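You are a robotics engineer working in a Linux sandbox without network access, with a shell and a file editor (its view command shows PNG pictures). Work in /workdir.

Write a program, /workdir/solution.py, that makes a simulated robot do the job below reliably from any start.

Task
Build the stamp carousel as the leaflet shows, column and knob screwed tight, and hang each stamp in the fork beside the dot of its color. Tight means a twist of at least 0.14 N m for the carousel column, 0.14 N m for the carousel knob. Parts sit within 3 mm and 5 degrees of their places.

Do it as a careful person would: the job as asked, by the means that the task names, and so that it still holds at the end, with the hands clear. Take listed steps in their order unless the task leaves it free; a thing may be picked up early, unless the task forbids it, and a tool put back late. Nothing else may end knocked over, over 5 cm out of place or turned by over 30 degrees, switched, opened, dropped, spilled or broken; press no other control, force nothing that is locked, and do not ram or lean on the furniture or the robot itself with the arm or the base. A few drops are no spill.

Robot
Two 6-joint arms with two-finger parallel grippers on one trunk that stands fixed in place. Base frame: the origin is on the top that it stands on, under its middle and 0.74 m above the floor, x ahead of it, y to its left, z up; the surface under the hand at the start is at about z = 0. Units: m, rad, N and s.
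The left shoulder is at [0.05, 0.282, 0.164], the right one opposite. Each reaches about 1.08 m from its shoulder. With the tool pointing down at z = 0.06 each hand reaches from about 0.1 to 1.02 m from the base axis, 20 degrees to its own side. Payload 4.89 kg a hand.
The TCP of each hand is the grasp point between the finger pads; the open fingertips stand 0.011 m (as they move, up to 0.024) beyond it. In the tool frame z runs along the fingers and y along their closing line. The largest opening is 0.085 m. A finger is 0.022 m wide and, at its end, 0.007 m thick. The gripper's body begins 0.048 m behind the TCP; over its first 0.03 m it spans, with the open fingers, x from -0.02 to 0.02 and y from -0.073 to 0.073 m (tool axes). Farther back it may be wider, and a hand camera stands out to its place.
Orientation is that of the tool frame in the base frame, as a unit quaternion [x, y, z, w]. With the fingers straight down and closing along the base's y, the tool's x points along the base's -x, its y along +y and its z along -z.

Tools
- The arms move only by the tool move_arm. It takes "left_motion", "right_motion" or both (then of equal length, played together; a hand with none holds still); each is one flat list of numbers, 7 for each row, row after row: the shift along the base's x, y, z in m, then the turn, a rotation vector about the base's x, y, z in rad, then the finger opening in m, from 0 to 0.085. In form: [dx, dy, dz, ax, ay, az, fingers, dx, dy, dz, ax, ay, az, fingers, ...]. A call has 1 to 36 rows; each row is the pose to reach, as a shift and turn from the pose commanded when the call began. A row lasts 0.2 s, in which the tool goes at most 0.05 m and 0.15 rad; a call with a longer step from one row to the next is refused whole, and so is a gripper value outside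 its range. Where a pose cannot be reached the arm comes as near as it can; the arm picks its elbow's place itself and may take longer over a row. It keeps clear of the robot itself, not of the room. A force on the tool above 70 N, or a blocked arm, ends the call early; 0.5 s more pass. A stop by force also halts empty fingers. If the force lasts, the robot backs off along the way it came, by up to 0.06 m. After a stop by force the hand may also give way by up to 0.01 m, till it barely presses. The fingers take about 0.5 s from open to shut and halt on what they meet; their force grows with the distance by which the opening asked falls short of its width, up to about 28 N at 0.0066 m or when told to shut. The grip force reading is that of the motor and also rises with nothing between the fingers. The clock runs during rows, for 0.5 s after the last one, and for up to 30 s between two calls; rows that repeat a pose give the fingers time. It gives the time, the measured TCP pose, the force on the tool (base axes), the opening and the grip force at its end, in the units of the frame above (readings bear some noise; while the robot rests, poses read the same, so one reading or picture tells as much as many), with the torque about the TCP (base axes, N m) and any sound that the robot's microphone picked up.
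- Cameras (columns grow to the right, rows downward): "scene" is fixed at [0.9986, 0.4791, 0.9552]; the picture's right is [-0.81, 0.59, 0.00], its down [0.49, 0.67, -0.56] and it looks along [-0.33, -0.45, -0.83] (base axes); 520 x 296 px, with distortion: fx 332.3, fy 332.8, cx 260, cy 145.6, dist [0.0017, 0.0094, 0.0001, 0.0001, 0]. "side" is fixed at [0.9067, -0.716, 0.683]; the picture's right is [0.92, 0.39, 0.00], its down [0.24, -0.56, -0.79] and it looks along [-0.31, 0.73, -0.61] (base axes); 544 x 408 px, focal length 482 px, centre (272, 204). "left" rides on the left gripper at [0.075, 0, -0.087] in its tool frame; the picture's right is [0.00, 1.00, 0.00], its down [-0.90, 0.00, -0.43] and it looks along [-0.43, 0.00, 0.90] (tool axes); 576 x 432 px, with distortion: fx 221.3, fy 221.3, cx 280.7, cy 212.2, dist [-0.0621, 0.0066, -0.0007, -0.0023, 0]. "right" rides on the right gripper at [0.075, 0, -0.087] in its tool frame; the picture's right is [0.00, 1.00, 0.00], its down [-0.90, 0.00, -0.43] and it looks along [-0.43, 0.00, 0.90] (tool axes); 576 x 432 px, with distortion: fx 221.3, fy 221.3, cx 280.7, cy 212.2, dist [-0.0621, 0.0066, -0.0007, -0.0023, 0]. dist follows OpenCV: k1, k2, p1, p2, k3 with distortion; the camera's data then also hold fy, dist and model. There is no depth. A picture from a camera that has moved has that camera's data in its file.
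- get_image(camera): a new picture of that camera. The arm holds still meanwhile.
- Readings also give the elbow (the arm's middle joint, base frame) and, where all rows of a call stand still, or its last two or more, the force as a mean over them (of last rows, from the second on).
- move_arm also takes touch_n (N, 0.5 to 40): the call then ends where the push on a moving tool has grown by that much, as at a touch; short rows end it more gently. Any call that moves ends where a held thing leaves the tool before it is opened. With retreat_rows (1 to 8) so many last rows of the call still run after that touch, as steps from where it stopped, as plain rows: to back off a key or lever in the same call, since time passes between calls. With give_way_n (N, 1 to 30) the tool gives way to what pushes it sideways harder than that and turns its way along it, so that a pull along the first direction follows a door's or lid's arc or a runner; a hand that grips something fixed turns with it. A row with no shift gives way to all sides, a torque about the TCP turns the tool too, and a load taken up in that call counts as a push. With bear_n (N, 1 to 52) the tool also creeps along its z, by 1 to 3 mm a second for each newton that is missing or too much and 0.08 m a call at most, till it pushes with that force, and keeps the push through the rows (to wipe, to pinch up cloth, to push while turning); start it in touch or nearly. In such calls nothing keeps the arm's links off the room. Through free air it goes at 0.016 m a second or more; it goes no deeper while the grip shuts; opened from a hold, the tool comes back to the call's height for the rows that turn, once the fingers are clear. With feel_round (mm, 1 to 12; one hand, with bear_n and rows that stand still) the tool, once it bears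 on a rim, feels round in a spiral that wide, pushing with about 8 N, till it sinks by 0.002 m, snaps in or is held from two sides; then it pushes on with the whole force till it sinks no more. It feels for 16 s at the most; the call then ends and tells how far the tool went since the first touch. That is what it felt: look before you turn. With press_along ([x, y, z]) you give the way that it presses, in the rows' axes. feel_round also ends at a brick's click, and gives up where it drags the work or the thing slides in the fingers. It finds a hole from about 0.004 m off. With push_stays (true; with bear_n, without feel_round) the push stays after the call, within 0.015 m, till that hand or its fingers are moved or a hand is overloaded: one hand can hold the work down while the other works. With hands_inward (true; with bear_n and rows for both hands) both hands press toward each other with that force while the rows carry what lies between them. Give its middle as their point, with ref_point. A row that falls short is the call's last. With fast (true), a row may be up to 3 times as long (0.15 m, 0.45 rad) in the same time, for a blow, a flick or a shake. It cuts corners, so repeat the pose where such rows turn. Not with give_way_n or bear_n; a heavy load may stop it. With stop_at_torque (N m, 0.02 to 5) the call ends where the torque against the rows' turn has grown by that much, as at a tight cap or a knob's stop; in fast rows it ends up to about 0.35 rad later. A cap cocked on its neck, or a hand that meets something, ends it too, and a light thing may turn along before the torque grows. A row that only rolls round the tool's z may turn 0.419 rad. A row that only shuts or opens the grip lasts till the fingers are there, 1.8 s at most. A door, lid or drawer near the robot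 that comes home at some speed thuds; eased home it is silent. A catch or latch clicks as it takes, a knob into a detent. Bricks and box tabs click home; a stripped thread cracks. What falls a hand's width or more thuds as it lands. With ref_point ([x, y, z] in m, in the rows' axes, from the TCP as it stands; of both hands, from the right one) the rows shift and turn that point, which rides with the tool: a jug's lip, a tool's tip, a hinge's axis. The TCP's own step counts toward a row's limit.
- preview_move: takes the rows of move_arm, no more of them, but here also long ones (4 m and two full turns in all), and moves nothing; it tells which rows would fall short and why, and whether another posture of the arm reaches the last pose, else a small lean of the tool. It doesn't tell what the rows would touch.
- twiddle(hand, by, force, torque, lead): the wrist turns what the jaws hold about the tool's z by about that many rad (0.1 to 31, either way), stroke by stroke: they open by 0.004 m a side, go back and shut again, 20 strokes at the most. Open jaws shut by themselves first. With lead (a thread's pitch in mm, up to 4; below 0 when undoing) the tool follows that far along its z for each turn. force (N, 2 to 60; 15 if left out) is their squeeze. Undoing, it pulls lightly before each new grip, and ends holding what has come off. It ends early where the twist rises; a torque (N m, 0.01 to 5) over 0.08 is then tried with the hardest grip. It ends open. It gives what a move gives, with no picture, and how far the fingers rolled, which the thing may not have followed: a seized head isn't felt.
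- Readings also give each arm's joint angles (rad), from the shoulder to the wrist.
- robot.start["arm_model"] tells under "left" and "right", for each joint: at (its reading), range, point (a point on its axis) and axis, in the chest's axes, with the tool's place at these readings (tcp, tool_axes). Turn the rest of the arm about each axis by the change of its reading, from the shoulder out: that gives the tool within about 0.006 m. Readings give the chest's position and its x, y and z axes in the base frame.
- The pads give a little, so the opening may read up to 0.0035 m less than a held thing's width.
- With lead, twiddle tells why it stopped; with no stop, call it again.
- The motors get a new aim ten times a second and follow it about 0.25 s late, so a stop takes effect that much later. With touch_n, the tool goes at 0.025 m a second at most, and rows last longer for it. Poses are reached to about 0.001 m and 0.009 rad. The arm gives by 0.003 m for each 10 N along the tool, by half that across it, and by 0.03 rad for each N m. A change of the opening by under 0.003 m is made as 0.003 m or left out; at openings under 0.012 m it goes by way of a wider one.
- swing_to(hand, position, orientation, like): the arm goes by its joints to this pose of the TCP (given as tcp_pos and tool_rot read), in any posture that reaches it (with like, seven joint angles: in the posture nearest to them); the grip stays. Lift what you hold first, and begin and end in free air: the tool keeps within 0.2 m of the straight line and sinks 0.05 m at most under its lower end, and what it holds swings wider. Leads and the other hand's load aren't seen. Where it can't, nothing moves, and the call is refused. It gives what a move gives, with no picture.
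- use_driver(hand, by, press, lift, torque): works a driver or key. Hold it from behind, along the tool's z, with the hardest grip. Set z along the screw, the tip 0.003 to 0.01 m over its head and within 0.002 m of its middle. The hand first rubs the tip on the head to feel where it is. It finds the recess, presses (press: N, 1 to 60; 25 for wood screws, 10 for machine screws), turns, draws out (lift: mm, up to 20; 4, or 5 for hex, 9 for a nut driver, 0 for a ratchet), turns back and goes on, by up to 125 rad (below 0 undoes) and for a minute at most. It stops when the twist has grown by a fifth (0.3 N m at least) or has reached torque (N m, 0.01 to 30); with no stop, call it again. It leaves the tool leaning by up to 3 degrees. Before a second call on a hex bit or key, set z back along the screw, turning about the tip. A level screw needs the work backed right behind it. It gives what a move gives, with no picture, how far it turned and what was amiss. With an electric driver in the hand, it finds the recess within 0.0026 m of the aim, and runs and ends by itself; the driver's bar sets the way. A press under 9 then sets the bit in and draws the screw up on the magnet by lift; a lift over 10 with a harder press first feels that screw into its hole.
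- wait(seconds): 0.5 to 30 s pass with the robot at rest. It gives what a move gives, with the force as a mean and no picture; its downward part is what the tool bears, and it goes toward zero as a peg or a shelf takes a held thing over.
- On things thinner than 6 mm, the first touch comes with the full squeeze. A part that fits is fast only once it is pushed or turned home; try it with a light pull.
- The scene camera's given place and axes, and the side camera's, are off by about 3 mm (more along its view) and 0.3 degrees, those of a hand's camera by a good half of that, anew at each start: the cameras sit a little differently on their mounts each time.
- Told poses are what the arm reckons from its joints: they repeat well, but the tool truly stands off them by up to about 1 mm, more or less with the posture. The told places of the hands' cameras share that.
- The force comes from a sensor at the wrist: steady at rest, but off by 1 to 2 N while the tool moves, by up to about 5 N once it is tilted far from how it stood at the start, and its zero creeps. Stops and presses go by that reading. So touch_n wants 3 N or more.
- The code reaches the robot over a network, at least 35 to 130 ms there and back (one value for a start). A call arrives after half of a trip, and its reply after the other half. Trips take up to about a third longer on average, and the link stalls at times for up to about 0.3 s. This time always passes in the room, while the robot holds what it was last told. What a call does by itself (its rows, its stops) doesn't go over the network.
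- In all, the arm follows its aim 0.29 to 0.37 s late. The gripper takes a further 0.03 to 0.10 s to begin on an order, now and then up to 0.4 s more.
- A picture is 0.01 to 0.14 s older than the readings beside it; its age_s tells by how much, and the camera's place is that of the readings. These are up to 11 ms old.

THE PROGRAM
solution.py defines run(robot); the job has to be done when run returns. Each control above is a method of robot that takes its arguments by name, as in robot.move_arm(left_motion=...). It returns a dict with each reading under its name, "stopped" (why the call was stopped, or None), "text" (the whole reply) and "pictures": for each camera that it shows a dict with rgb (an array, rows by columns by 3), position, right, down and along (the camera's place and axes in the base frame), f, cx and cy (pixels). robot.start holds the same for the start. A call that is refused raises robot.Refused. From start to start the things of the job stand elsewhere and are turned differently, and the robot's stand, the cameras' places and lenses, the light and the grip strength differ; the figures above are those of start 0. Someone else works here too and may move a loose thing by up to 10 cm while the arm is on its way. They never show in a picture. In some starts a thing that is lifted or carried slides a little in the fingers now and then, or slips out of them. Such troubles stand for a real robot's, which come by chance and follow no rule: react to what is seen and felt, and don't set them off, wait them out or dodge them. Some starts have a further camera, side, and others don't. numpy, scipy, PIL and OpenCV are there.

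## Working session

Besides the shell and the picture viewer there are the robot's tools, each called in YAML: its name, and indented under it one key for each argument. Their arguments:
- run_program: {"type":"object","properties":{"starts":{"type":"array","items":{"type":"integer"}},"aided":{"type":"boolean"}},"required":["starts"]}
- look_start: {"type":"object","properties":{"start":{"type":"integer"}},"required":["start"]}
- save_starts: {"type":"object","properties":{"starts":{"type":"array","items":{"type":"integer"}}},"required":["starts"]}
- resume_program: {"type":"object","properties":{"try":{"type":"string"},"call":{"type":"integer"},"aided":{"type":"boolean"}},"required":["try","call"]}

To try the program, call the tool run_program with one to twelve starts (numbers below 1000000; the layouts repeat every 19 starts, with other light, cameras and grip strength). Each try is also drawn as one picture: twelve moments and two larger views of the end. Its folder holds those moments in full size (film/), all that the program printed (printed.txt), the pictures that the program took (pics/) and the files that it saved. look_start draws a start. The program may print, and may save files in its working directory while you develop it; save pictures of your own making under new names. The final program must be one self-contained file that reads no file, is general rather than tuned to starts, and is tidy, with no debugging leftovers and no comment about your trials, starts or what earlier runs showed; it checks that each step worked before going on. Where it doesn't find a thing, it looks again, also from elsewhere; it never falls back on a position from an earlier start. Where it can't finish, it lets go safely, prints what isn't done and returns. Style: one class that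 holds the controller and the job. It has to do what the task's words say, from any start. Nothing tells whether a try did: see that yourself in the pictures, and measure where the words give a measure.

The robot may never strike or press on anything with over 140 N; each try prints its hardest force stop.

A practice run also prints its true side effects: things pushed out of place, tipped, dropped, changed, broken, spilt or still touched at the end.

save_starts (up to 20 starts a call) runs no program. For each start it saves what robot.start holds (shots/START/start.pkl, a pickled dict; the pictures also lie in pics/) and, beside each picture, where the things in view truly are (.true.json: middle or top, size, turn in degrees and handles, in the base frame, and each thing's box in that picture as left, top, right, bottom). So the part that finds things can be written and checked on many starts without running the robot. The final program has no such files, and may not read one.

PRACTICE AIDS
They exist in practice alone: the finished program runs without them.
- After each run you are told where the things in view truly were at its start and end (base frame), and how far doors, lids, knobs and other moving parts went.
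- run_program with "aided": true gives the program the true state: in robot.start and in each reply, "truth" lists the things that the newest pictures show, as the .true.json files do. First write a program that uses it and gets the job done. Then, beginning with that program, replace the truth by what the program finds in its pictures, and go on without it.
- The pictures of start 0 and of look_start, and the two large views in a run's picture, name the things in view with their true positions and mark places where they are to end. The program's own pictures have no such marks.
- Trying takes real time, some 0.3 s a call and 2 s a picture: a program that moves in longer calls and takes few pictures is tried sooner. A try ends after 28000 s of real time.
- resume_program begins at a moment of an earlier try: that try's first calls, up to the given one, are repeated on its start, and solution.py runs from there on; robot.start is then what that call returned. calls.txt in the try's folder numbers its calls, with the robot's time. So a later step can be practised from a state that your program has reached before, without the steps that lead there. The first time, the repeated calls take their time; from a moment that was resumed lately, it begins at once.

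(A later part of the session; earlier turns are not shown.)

```bash
cd /workdir && wc -l src/* && ls runs | tail -20
```

```text
   62 src/00_head.py
   17 src/05_class.py
  175 src/10_shapes.py
  224 src/20_vision.py
  155 src/25_recognition.py
  239 src/30_motion.py
  156 src/35_looking.py
  198 src/40_handling.py
  233 src/50_job.py
    4 src/90_tail.py
 1463 total
016_start14
016_start21
016_start48
017_start48
018_start57
018_start58
018_start59
018_start60
018_start61
018_start62
018_start63
018_start64
018_start65
018_start66
018_start67
018_start68
019_start57
019_start60
019_start61
019_start63
```

```bash
cd /workdir && cat src/00_head* src/05_class* src/10_shapes* src/20_vision*
```

```text
"""Builds the stamp carousel and hangs each stamp in the fork beside the dot of its colour.

Poses are 4 x 4 matrices in the base frame. A stance is a pose of the tool written as
(x, y, z, yaw, tilt, roll): at yaw 0 the hand's camera looks ahead, and a positive tilt leans
the hand forward, so that its camera comes on top. A step that goes wrong raises RuntimeError
and is tried again from a fresh look.
"""
import itertools
from types import SimpleNamespace

import cv2
import numpy as np
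from scipy.optimize import linear_sum_assignment
from scipy.sparse.csgraph import dijkstra
from scipy.spatial.transform import Rotation

MM = 0.001
DEG = np.pi / 180
UP = np.array([0.0, 0.0, 1.0])
HANDS = ("left", "right")
TRAYS = ("first tray", "second tray")

# The leaflet: the dots round the wheel (counter-clockwise from above) and the order of hanging.
COLOURS = {"yellow": (210, 185, 55), "green": (70, 160, 100), "white": (230, 230, 230), "orange": (230, 130, 60),
           "purple": (95, 60, 160), "black": (35, 35, 40), "red": (205, 55, 55), "blue": (50, 105, 210)}
FORKS = tuple(COLOURS)
HANGING_ORDER = ("red", "yellow", "white", "purple", "blue", "green", "orange", "black")

# The round portions of the parts, as (radius, height) in mm from the bottom up.
PROFILES = {
    "foot": [(65.7, 0), (65.7, 8.5), (48, 14), (16, 20), (3.3, 20), (3.3, 31)],
    "column": [(14, 0), (14, 14), (7.7, 14), (7.7, 70.5), (3.9, 70.5), (3.9, 87.5), (3.5, 87.5), (3.5, 96.5)],
    "wheel": [(13.6, 5.7), (13.6, 16)],
    "knob": [(14.8, 0), (14.8, 12.8), (11.5, 17.5), (6, 20)],
    "stamp": [(4.2, 18), (4.2, 35.5), (11.5, 47.5), (12, 55), (11.3, 61.5), (9.5, 66), (4, 68)],
}
# Where the fingers take a part: its width there, and the heights that the fingertips may go down to.
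GRIPS = {"column": (0.016, (0.036, 0.026, 0.046, 0.056, 0.062)), "wheel": (0.027, (0.006,)),
         "knob": (0.030, (0.002,)), "stamp": (0.024, (0.045,))}
# The heights of a part's underside as it meets its pin, when it has slipped on, and when it is home.
SEATS = {"column": (0.031, 0.025, 0.020), "wheel": (0.1165, 0.090, 0.090), "knob": (0.1165, 0.114, 0.107)}
THREAD_PITCH = {"column": 1.25, "knob": 1.05}
# Where the fingers take a part to tighten it: its width there, the fingertips' height and the hand's lean.
TIGHTENING_GRIPS = {"column": (0.028, 0.0025, -32 * DEG), "knob": (0.030, 0.003, 0)}
HANGING_RADIUS = 0.0665
OVER_THE_LIPS = 0.012
TRAY_FLOOR = 0.004

WIDE_OPEN = 0.085
SPARE_OPENING = 0.014
SHOULDER = (0.06, 0.42, 0.163)
CAMERA = (0.075, 0, -0.087)
OPPONENTS = np.float32([[1 / 3, 1.2, 0.5], [1 / 3, -1.2, 0.5], [1 / 3, 0, -1]])
WOOD_HUE = (0.4, 1)
FAINT_EDGE = 0.05
# How far a guess at a pose may be off, along x, y and z and about them, for a thing that
# stands level, that rocks on its seat, that may lie anyhow, or that has slid in the fingers.
LEVEL = (0.01, 0.01, 1e-5, 1e-5, 1e-5, 0.2)
ROCKING = (0.01, 0.01, 1e-5, 0.005, 0.005, 0.2)
LOOSE = (0.01, 0.01, 0.002, 0.06, 0.06, 0.2)
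SLID = (0.004, 0.002, 0.004, 0.005, 0.1, 0.1)
GOOD_FIT = {"foot": 0.4, "column": 0.37, "wheel": 0.4, "knob": 0.53, "stamp": 0.44, "tray": 0.4, "leaflet": 0.25}


class CarouselJob:
    """Finds the parts with the hands' cameras, builds the carousel and hangs the stamps."""

    def __init__(self, robot):
        self.robot = robot
        self.state = robot.start
        self.shapes = {kind: self.make_shape(kind) for kind in (*PROFILES, "tray", "leaflet", "stand")}
        self.things = {}
        self.mounted = []
        self.lost = set()
        self.tints = {}
        self.held = self.holder = self.grip = self.taken_from = None
        self.mount_error = {}
        self.fingers = {hand: WIDE_OPEN for hand in HANDS}
        self.parked = set()

    # ------------------------------------------------------------------ geometry

    @staticmethod
    def pose(position=(0, 0, 0), turn=(0, 0, 0)):
        """The pose with this position and rotation vector."""
        pose = np.eye(4)
        pose[:3, :3] = Rotation.from_rotvec(turn).as_matrix()
        pose[:3, 3] = position
        return pose

    @staticmethod
    def apply(pose, points):
        return np.asarray(points) @ pose[:3, :3].T + pose[:3, 3]

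    @staticmethod
    def unit(vectors):
        return vectors / (np.linalg.norm(vectors, axis=-1, keepdims=True) + 1e-12)

    @staticmethod
    def wrap(angle, period=2 * np.pi):
        return (angle + period / 2) % period - period / 2

    @staticmethod
    def heading(angle):
        """The level unit vector (or vectors) at this angle from the base's x."""
        return np.stack([np.cos(angle), np.sin(angle), np.zeros_like(angle)], -1)

    @staticmethod
    def bearing(vector):
        return np.arctan2(vector[..., 1], vector[..., 0])

    @staticmethod
    def mismatch(pose, other):
        """The distance and the angle between two poses."""
        return np.linalg.norm((pose - other)[:3, 3]), Rotation.from_matrix(pose[:3, :3] @ other[:3, :3].T).magnitude()

    def spins(self, count, span=2 * np.pi):
        """Evenly spaced turns about the vertical."""
        return np.array([self.pose(turn=angle * UP) for angle in np.arange(count) * span / count])

    # ------------------------------------------------------------------ shapes of the things
    # An edge is a row (point, tangent, normal of one face, normal of the other, crease or not).
    # A solid is (centre, half sizes, round or not, rotation vector). Both are written in mm.

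    def ring_edges(self, centre, radius, normals=((0, 1), (0, 1)), crease=True):
        """A level circle between two faces, whose normals are given as (outward, upward)."""
        count = int(np.clip(radius * 3, 16, 120))
        out = self.heading(np.arange(count) * 2 * np.pi / count)
        faces = [outward * out + upward * UP for outward, upward in normals]
        return np.c_[centre + radius * out, np.cross(UP, out), *faces, np.full(count, crease)]

    def line_edges(self, start, end, normals, crease=True, spacing=2.5):
        start, end = np.array(start, float), np.array(end, float)
        count = max(1, round(np.linalg.norm(end - start) / spacing))
        points = start + np.outer((np.arange(count) + 0.5) / count, end - start)
        return np.c_[points, np.tile(np.r_[self.unit(end - start), *normals, crease], (count, 1))]

    def prism_edges(self, corners, extent, spacing=2.5):
        """The edges of a convex polygon that is drawn out along a vector."""
        corners, extent = np.array(corners, float), np.array(extent, float)
        axis, following = self.unit(extent), np.roll(corners, -1, 0)
        sides = self.unit(np.cross(following - corners, axis))
        edges = []
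        for a, b, side, before in zip(corners, following, sides, np.roll(sides, 1, 0)):
            edges += [self.line_edges(a, b, (side, -axis), spacing=spacing),
                      self.line_edges(a + extent, b + extent, (side, axis), spacing=spacing),
                      self.line_edges(a, a + extent, (side, before), spacing=spacing)]
        return edges

    def lathe(self, profile):
        """The edges and solids of a body of revolution."""
        outline = np.array([(0, profile[0][1]), *profile, (0, profile[-1][1])], float)
        normals = self.unit(np.diff(outline, axis=0)[:, ::-1] * (1, -1))
        edges, solids = [], []
        for (radius, z), below, above in zip(profile, normals, normals[1:]):
            if below[0] * above[1] > below[1] * above[0]:
                edges.append(self.ring_edges(z * UP, radius, (below, above), below @ above < 0.45))
        half_step = np.pi / 32
        for (r0, z0), (r1, z1), (outward, upward) in zip(profile, profile[1:], normals[1:]):
            if z1 == z0:
                continue
            solids.append(((0, 0, (z0 + z1) / 2), ((r0 + r1) / 2, (r0 + r1) / 2, (z1 - z0) / 2), True, (0, 0, 0)))
            for angle in np.arange(32) * 2 * half_step:
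                out = self.heading(angle)
                faces = [outward * self.heading(angle + s * half_step) + upward * UP for s in (-1, 1)]
                edges.append(self.line_edges(r0 * out + z0 * UP, r1 * out + z1 * UP, faces, crease=False))
        return edges, solids

    def make_shape(self, kind):
        edges, solids = self.lathe(PROFILES[kind]) if kind in PROFILES else ([], [])
        level, top = (0, 0, 0), (UP, UP)
        if kind == "stamp":
            edges += self.prism_edges([(-21.6, -11.2, 3), (21.6, -11.2, 3), (21.6, 11.2, 3), (-21.6, 11.2, 3)], 15 * UP)
            solids.append(((0, 0, 10.5), (21.6, 11.2, 7.5), False, level))
        elif kind == "wheel":
            solids.append(((0, 0, 2.85), (51.3, 51.3, 2.85), True, level))
            edges.append(self.ring_edges(16 * UP, 4.4))
            rim = self.ring_edges(5.7 * UP, 51.3)
            edges.append(rim[abs(self.wrap(self.bearing(rim), 45 * DEG)) > 16 * DEG])
            for angle in np.arange(8) * 45 * DEG:
                fork = self.pose(5.7 * UP, angle * UP)
                edges.append(self.ring_edges(self.apply(fork, (38.8, 0, 0)), 9))
                edges.append(self.line_edges(*self.apply(fork, [(60.5, -5, 0), (60.5, 5, 0)]), top))
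                for side in (-1, 1):
                    for y, start in ((5.6, 62), (12.5, 53)):
                        edges.append(self.line_edges(*self.apply(fork, [(start, side * y, 0), (78, side * y, 0)]), top))
                    solids.append((self.apply(fork, (68, side * 9.1, -2.8)), (18, 3.4, 2.8), False, angle * UP))
        elif kind == "tray":
            for s in (-1, 1):
                edges += [self.line_edges((s * 120, -135, 9), (s * 120, 135, 9), top, spacing=10),
                          self.line_edges((-110, s * 145, 9), (110, s * 145, 9), top, spacing=10)]
                solids += [((s * 117, 0, 5), (3, 145, 5), False, level), ((0, s * 142, 5), (120, 3, 5), False, level),
                           ((0, s * 75, 6.5), (3.5, 3.5, 6.5), True, level)]
        elif kind == "leaflet":
            corners = np.array([(-210, -96, 1), (210, -96, 1), (210, 56, 265), (-210, 56, 265)])
            face = self.unit(np.cross((1, 0, 0), corners[2] - corners[1]))
            edges += [self.line_edges(a, b, (face, face), spacing=12) for a, b in zip(corners, np.roll(corners, -1, 0))]
            solids += [((0, -19, 132), (210, 1, 152), False, (-30 * DEG, 0, 0)), ((0, 0, 1), (210, 96, 1), False, level)]
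        elif kind == "stand":
            edges.append(self.ring_edges(0 * UP, 45))
            solids += [((0, 0, 500), (30, 30, 500), True, level), ((0, 0, 50), (55, 55, 50), True, level)]
            solids += [((60, s * 420, 112), (70, 70, 112), True, level) for s in (-1, 1)]
        edges = np.vstack(edges)
        points = edges[:, :3] * MM
        centres, halves, rounded, turns = (np.array(column, float) for column in zip(*solids))
        middle = (points.min(0) + points.max(0)) / 2
        return SimpleNamespace(
            points=points, tangents=edges[:, 3:6], normals=edges[:, 6:12].reshape(-1, 2, 3), creases=edges[:, 12] > 0,
            centres=centres * MM, halves=halves * MM, rounded=rounded > 0, turns=Rotation.from_rotvec(turns).as_matrix(),
            middle=middle, extent=points.max(0) - middle, radius=np.linalg.norm(points - middle, axis=1).max(),
            hull=points[np.unique(np.round(points / 0.009), axis=0, return_index=True)[1]])

    def middle(self, name):
        thing = self.things[name]
        return self.apply(thing.pose, self.shapes[thing.kind].middle)

    def upright(self, name):
        return self.things[name].pose[2, 2] > np.cos(15 * DEG)

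    def ground(self, point):
        """The height of the table or tray under a point."""
        trays = [thing.pose for thing in self.things.values() if thing.kind == "tray"]
        inside = [(abs((point[:2] - tray[:2, 3]) @ tray[:2, :2]) < self.shapes["tray"].extent[:2]).all() for tray in trays]
        return TRAY_FLOOR if any(inside) else 0.0

    def in_solids(self, kind, pose, points):
        """These points in the frame of each solid of a thing."""
        shape = self.shapes[kind]
        local = (points - pose[:3, 3]) @ pose[:3, :3]
        return np.einsum("nki,kij->nkj", local[:, None] - shape.centres, shape.turns)

    def distances(self, kind, pose, points):
        """How far each point lies outside a thing."""
        shape = self.shapes[kind]
        corner = np.where(shape.rounded, shape.halves[:, 0], 0)
        excess = abs(self.in_solids(kind, pose, points)) - shape.halves
        flat = excess[..., :2] + corner[:, None]
        across = np.linalg.norm(np.maximum(flat, 0), axis=-1) + np.minimum(flat.max(-1), 0) - corner
        both = np.stack([across, excess[..., 2]], -1)
        return (np.linalg.norm(np.maximum(both, 0), axis=-1) + np.minimum(both.max(-1), 0)).min(1)

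    def hides(self, kind, pose, points, eye, margin):
        """Which points a thing, grown by a margin, hides from an eye."""
        shape = self.shapes[kind]
        start = self.in_solids(kind, pose, points)
        ray = self.in_solids(kind, pose, eye[None]) - start + 1e-9
        halves = np.maximum(shape.halves + margin, 1e-4)
        radius = np.where(shape.rounded, halves[:, 0], 1.0)
        ends = np.stack([(-halves - start) / ray, (halves - start) / ray])
        a, b = (ray[..., :2] ** 2).sum(-1), (ray * start)[..., :2].sum(-1)
        root = np.sqrt(np.maximum(b * b - a * ((start[..., :2] ** 2).sum(-1) - radius ** 2), 0))
        enter = np.maximum(ends.min(0).max(-1), (-b - root) / a)
        leave = np.minimum(ends.max(0).min(-1), (-b + root) / a)
        return ((enter > 0) & (enter < leave) & (enter < 1)).any(1)

    # ------------------------------------------------------------------ pictures

    def make_view(self, picture, hand=None, opening=0.0, tool=None):
        """A picture made ready for measuring: its camera, its edges and what the fingers hide."""
        left, _, right = np.linalg.svd(np.array([picture["right"], picture["down"], picture["along"]], float).T)
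        told = self.pose(picture["position"])
        told[:3, :3] = left @ right
        rgb = picture["rgb"].astype(np.float32)
        image = np.log(cv2.GaussianBlur(rgb, (0, 0), 0.7) + 25) @ OPPONENTS
        view = SimpleNamespace(
            hand=hand, told=told, camera=told @ self.mount_error.get(hand, np.eye(4)), rgb=rgb, image=image,
            focal=np.array([picture["f"], picture.get("fy", picture["f"])]), centre=np.array([picture["cx"], picture["cy"]]),
            dist=np.zeros(5) if picture.get("dist") is None else picture["dist"],
            edges=self.edge_field(image), free=np.zeros(rgb.shape[:2], np.uint8))
        view.free[3:-3, 3:-3] = 1
        if hand:
            for piece in self.hand_outlines(opening):
                pixels, _ = self.project(view, self.apply(tool, piece))
                cv2.fillConvexPoly(view.free, cv2.convexHull(np.round(pixels).astype(np.int32)), 0)
            view.free = cv2.erode(view.free, np.ones((5, 5), np.uint8))
        return view

    def photograph(self, camera):
        picture = self.robot.get_image(camera=camera)["pictures"][camera]
        if camera in HANDS:
            return self.make_view(picture, camera, self.opening(camera), self.tool(camera))
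        return self.make_view(picture)

    def hand_outlines(self, opening):
        """Convex pieces, in the tool frame, that cover what a hand's camera sees of the hand."""
        inner, tip = opening / 2, self.fingertip(opening)
        pad = [(inner, tip), (inner + 0.008, tip), (inner + 0.011, tip - 0.037), (inner, tip - 0.037)]
        links = [(inner, tip - 0.037), (inner + 0.01, tip - 0.032), (inner + 0.031, tip - 0.052), (0.066, -0.075), (0.005, -0.075)]
        palm = [(0, -0.06), (0.04, -0.06), (0.04, -0.08), (0, -0.08)]
        return [[(x, side * y, z) for y, z in outline for x in (-width, width)]
                for outline, width in ((pad, 0.0115), (links, 0.014), (palm, 0.025)) for side in (-1, 1)]

    @staticmethod
    def edge_field(image):
        """The squared colour gradient at each pixel, as a vector at twice its angle."""
        along_x, along_y = (cv2.Scharr(image, cv2.CV_32F, *order, scale=1 / 32) for order in ((1, 0), (0, 1)))
        return np.dstack([(along_x ** 2 - along_y ** 2).sum(-1), 2 * (along_x * along_y).sum(-1)])

    def doubled(self, directions):
        """Unit vectors at twice the angles of these directions."""
        return self.heading(2 * self.bearing(directions))[..., :2].astype(np.float32)

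    @staticmethod
    def sample(image, pixels, method=cv2.INTER_LINEAR):
        pixels = np.asarray(pixels, np.float32)
        values = cv2.remap(image, pixels.reshape(len(pixels), -1, 2), None, method, borderMode=cv2.BORDER_REPLICATE)
        return values.reshape(pixels.shape[:-1] + image.shape[2:])

    @staticmethod
    def project(view, points):
        """The pixels and depths of points."""
        local = (points - view.camera[:3, 3]) @ view.camera[:3, :3]
        depth = np.maximum(local[..., 2], 1e-3)
        x, y = np.clip(local[..., 0] / depth, -3, 3), np.clip(local[..., 1] / depth, -3, 3)
        k1, k2, p1, p2, k3 = view.dist
        square = x * x + y * y
        limited = np.minimum(square, 4)
        gain = 1 + limited * (k1 + limited * (k2 + limited * k3))
        bent = np.stack([x * gain + 2 * p1 * x * y + p2 * (square + 2 * x * x),
                         y * gain + 2 * p2 * x * y + p1 * (square + 2 * y * y)], -1)
        return bent * view.focal + view.centre, depth

    def in_sight(self, view, points, name):
        """Which points of the named thing neither the hand nor another thing hides in a view."""
        eye = view.camera[:3, 3]
        seen = self.sample(view.free, self.project(view, points)[0], cv2.INTER_NEAREST) > 0
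        for other, thing in self.things.items():
            if other == name or thing.kind == "tray" or not seen.any():
                continue
            pose = thing.pose
            shape = self.shapes[thing.kind]
            offset = np.cross(self.unit(points - eye), self.apply(pose, shape.middle) - eye)
            near = seen & (np.linalg.norm(offset, axis=1) < shape.radius + 0.003)
            if near.any():
                seen[near] = ~self.hides(thing.kind, pose, points[near], eye, 0.001)
        return seen

    def outline(self, kind, pose, eye):
        """The points and tangents of those edges of a thing that show from an eye."""
        shape = self.shapes[kind]
        towards = self.unit((eye - pose[:3, 3]) @ pose[:3, :3] - shape.points)
        facing = np.einsum("nfi,ni->nf", shape.normals, towards)
        front = facing > 0
        shows = (front[:, 0] != front[:, 1]) | (shape.creases & (facing.min(1) > 0.1))
        shows &= abs((shape.tangents * towards).sum(1)) < 0.96
        points, tangents = self.apply(pose, shape.points[shows]), shape.tangents[shows] @ pose[:3, :3].T
        clear = ~self.hides(kind, pose, points, eye, -0.0007) if len(points) else []
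        return points[clear], tangents[clear]

    # ------------------------------------------------------------------ fitting shapes to edges

    def match_edges(self, view, name, kind, pose, reach):
        """Pairs a thing's outline with the picture's edges up to `reach` pixels away.

        Gives, for each point of the outline, how its pixel moves across the edge as the point
        moves, how many pixels off the edge lies, how clear the edge is, and the pixels to a metre.
        """
        eye = view.camera[:3, 3]
        points, tangents = self.outline(kind, pose, eye)
        seen = self.in_sight(view, points, name) if len(points) else np.zeros(0, bool)
        if seen.sum() < 6:
            return None
        points, tangents = points[seen], tangents[seen]
        across = self.unit(np.cross(tangents, points - eye))
        pixels, depth = self.project(view, points)
        normals = self.unit(self.project(view, points + 1e-4 * tangents)[0] - pixels)[:, ::-1] * (-1, 1)
        gain = ((self.project(view, points + 1e-4 * across)[0] - pixels) * normals).sum(1) / 1e-4
        steps = np.arange(-np.ceil(reach) - 1, np.ceil(reach) + 1.1, 0.5)
        field = self.sample(view.edges, pixels[:, None] + steps[:, None] * normals[:, None], cv2.INTER_CUBIC)
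        strength = np.sqrt(np.maximum(np.einsum("nsi,ni->ns", field, self.doubled(normals)), 0))
        before, here, after = strength[:, :-2], strength[:, 1:-1], strength[:, 2:]
        clarity = here ** 2 / (here ** 2 + FAINT_EDGE ** 2) * ((here >= before) & (here > after))
        offsets = steps[1:-1] + np.clip(0.25 * (after - before) / (2 * here - before - after + 1e-9), -0.5, 0.5)
        best = np.arange(len(points)), (clarity * np.exp(-(offsets / reach) ** 2)).argmax(1)
        return SimpleNamespace(points=points, slopes=across * gain[:, None], offsets=offsets[best],
                               clarity=clarity[best], scale=view.focal[0] / depth)

    @staticmethod
    def robust_step(rows, offsets, weights, prior, pull, tolerance):
        """A least-squares step that gives little heed to stray edges, under a prior."""
        step = np.zeros(rows.shape[1])
        for _ in range(4):
            heed = weights / (1 + ((offsets - rows @ step) / tolerance) ** 2)
            step = np.linalg.solve(rows.T * heed @ rows + prior, rows.T @ (heed * offsets) + prior @ pull)
        return step

    def fit(self, name, kind, guess, views, spread, reach=0.004, axes=np.eye(3)):
        """The pose near a guess that fits the views best, and how well it does (0 to 1).

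        `spread` tells how far the guess may be off: along and about each of the axes.
        """
        pose, moved = guess, np.zeros(6)
        scaled = np.kron(np.eye(2), axes) / spread
        prior = scaled @ scaled.T
        middle = self.shapes[kind].middle
        for shrink in (1, 0.7, 0.5, 0.35, 0.25, 0.15, 0.15):
            pivot = self.apply(pose, middle)
            matches = []
            for view in views:
                pixels = np.clip(shrink * reach * view.focal[0] / np.linalg.norm(pivot - view.camera[:3, 3]), 1.5, 14)
                match = self.match_edges(view, name, kind, pose, pixels)
                if match:
                    match.tolerance = np.full(len(match.points), pixels / 2.5)
                    matches.append(match)
            if not matches:
                return guess, 0.0
            points, slopes, offsets, clarity, tolerance, scale = (
                np.concatenate([getattr(match, key) for match in matches])
                for key in ("points", "slopes", "offsets", "clarity", "tolerance", "scale"))
            rows = np.c_[slopes, np.cross(points - pivot, slopes)]
            step = self.robust_step(rows, offsets, clarity ** 2, prior, -moved, tolerance)
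            moved += step
            pose = self.pose(pivot + step[:3], step[3:]) @ self.pose(-pivot) @ pose
        agreement = clarity * np.exp(-((offsets - rows @ step) / (0.8 + 0.0006 * scale)) ** 2)
        return pose, float(np.average(agreement, weights=scale))

    def edge_map(self, name, views, grid, height, cell):
        """The edges of all views as they would lie in a level plane, but for those of other known things."""
        points = np.dstack([grid, np.full(grid.shape[:2], height)]).astype(np.float32)
        total, weights = 0, 0.05
        for view in views:
            pixels, depth = self.project(view, points)
            above = view.camera[2, 3] - height
            image = cv2.GaussianBlur(view.image, (0, 0), max(0.3, 0.4 * cell * view.focal[0] / max(above, 0.05)))
            field = self.edge_field(self.sample(image, pixels))
            free = cv2.erode(self.sample(view.free, pixels, cv2.INTER_NEAREST), np.ones((3, 3), np.uint8))
            weight = free * (max(above, 0) / np.linalg.norm(points - view.camera[:3, 3], axis=-1)) ** 4
            total = total + field * (weight / (np.linalg.norm(field, axis=-1) + FAINT_EDGE ** 2))[..., None]
            weights = weights + weight
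        for other, thing in self.things.items():
            shape = self.shapes[thing.kind]
            near = np.linalg.norm(points - self.apply(thing.pose, shape.middle), axis=-1) < shape.radius + 0.01
            if other not in (name, self.held) and near.any():
                total[near] *= (self.distances(thing.kind, thing.pose, points[near]) > 0.006)[:, None]
        return (total / weights[..., None]).astype(np.float32)

    def candidates(self, name, kind, rests, views, centre, reach, count):
        """Likely poses of a thing that rests in one of the given ways within reach of a centre."""
        radius = self.shapes[kind].radius
        cell = float(np.clip(radius / 25, min(0.0025, reach / 50), 0.008))
        size, border = 2 * int(reach / cell) + 1, int(2 * radius / cell) + 1
        axis = (np.arange(size + 2 * border) - border - size // 2) * cell
        grid = np.dstack(np.meshgrid(axis + centre[0], axis + centre[1]))
        maps, scores = {}, np.zeros((len(rests), size, size), np.float32)
        for score, rest in zip(scores, rests):
            points, tangents = self.outline(kind, rest, 3 * UP)
            spaced = np.unique(np.round(points[:, :2] / 0.004), axis=0, return_index=True)[1]
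            chosen = np.random.default_rng(0).permutation(spaced)[:90]
            for point, probe in zip(points[chosen], self.doubled(tangents[chosen]) / len(chosen)):
                level = round(point[2] / 0.004)
                if level not in maps:
                    maps[level] = self.edge_map(name, views, grid, level * 0.004, cell)
                column, row = np.round(point[:2] / cell).astype(int) + border
                score -= maps[level][row:row + size, column:column + size] @ probe
        best = scores.max(0)
        rows, columns = np.nonzero(best >= cv2.dilate(best, np.ones((7, 7), np.uint8)))
        order = np.argsort(-best[rows, columns])[:count]
        return [self.pose((*grid[row + border, column + border], 0)) @ rests[scores[:, row, column].argmax()]
                for row, column in zip(rows[order], columns[order])]

    def calibrate(self, hand, views):
        """Finds how a hand's camera sits on its mount, from views of the foot from all round."""
        foot, error, total = self.things["foot"].pose, np.eye(4), np.zeros(8)
        prior = np.diag(1 / np.array([0.002] * 3 + [0.003] * 3 + [0.02] * 2) ** 2)
        for reach in (7, 5, 3.5, 2.5, 2, 1.5, 1.5):
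            rows, offsets, weights = [], [], []
            for view in views:
                view.camera = view.told @ error
                match = self.match_edges(view, "foot", "foot", foot, reach)
                if match:
                    axes, eye = view.camera[:3, :3], view.camera[:3, 3]
                    rows.append(np.c_[-match.slopes @ axes, -np.cross(match.points - eye, match.slopes) @ axes, match.slopes[:, :2]])
                    offsets.append(match.offsets)
                    weights.append(match.clarity ** 2)
            step = self.robust_step(np.vstack(rows), np.concatenate(offsets), np.concatenate(weights), prior, -total, reach / 2.5)
            total += step
            error, foot = error @ self.pose(step[:3], step[3:6]), self.pose((*step[6:], 0)) @ foot
        self.mount_error[hand], self.things["foot"].pose = error, foot
```

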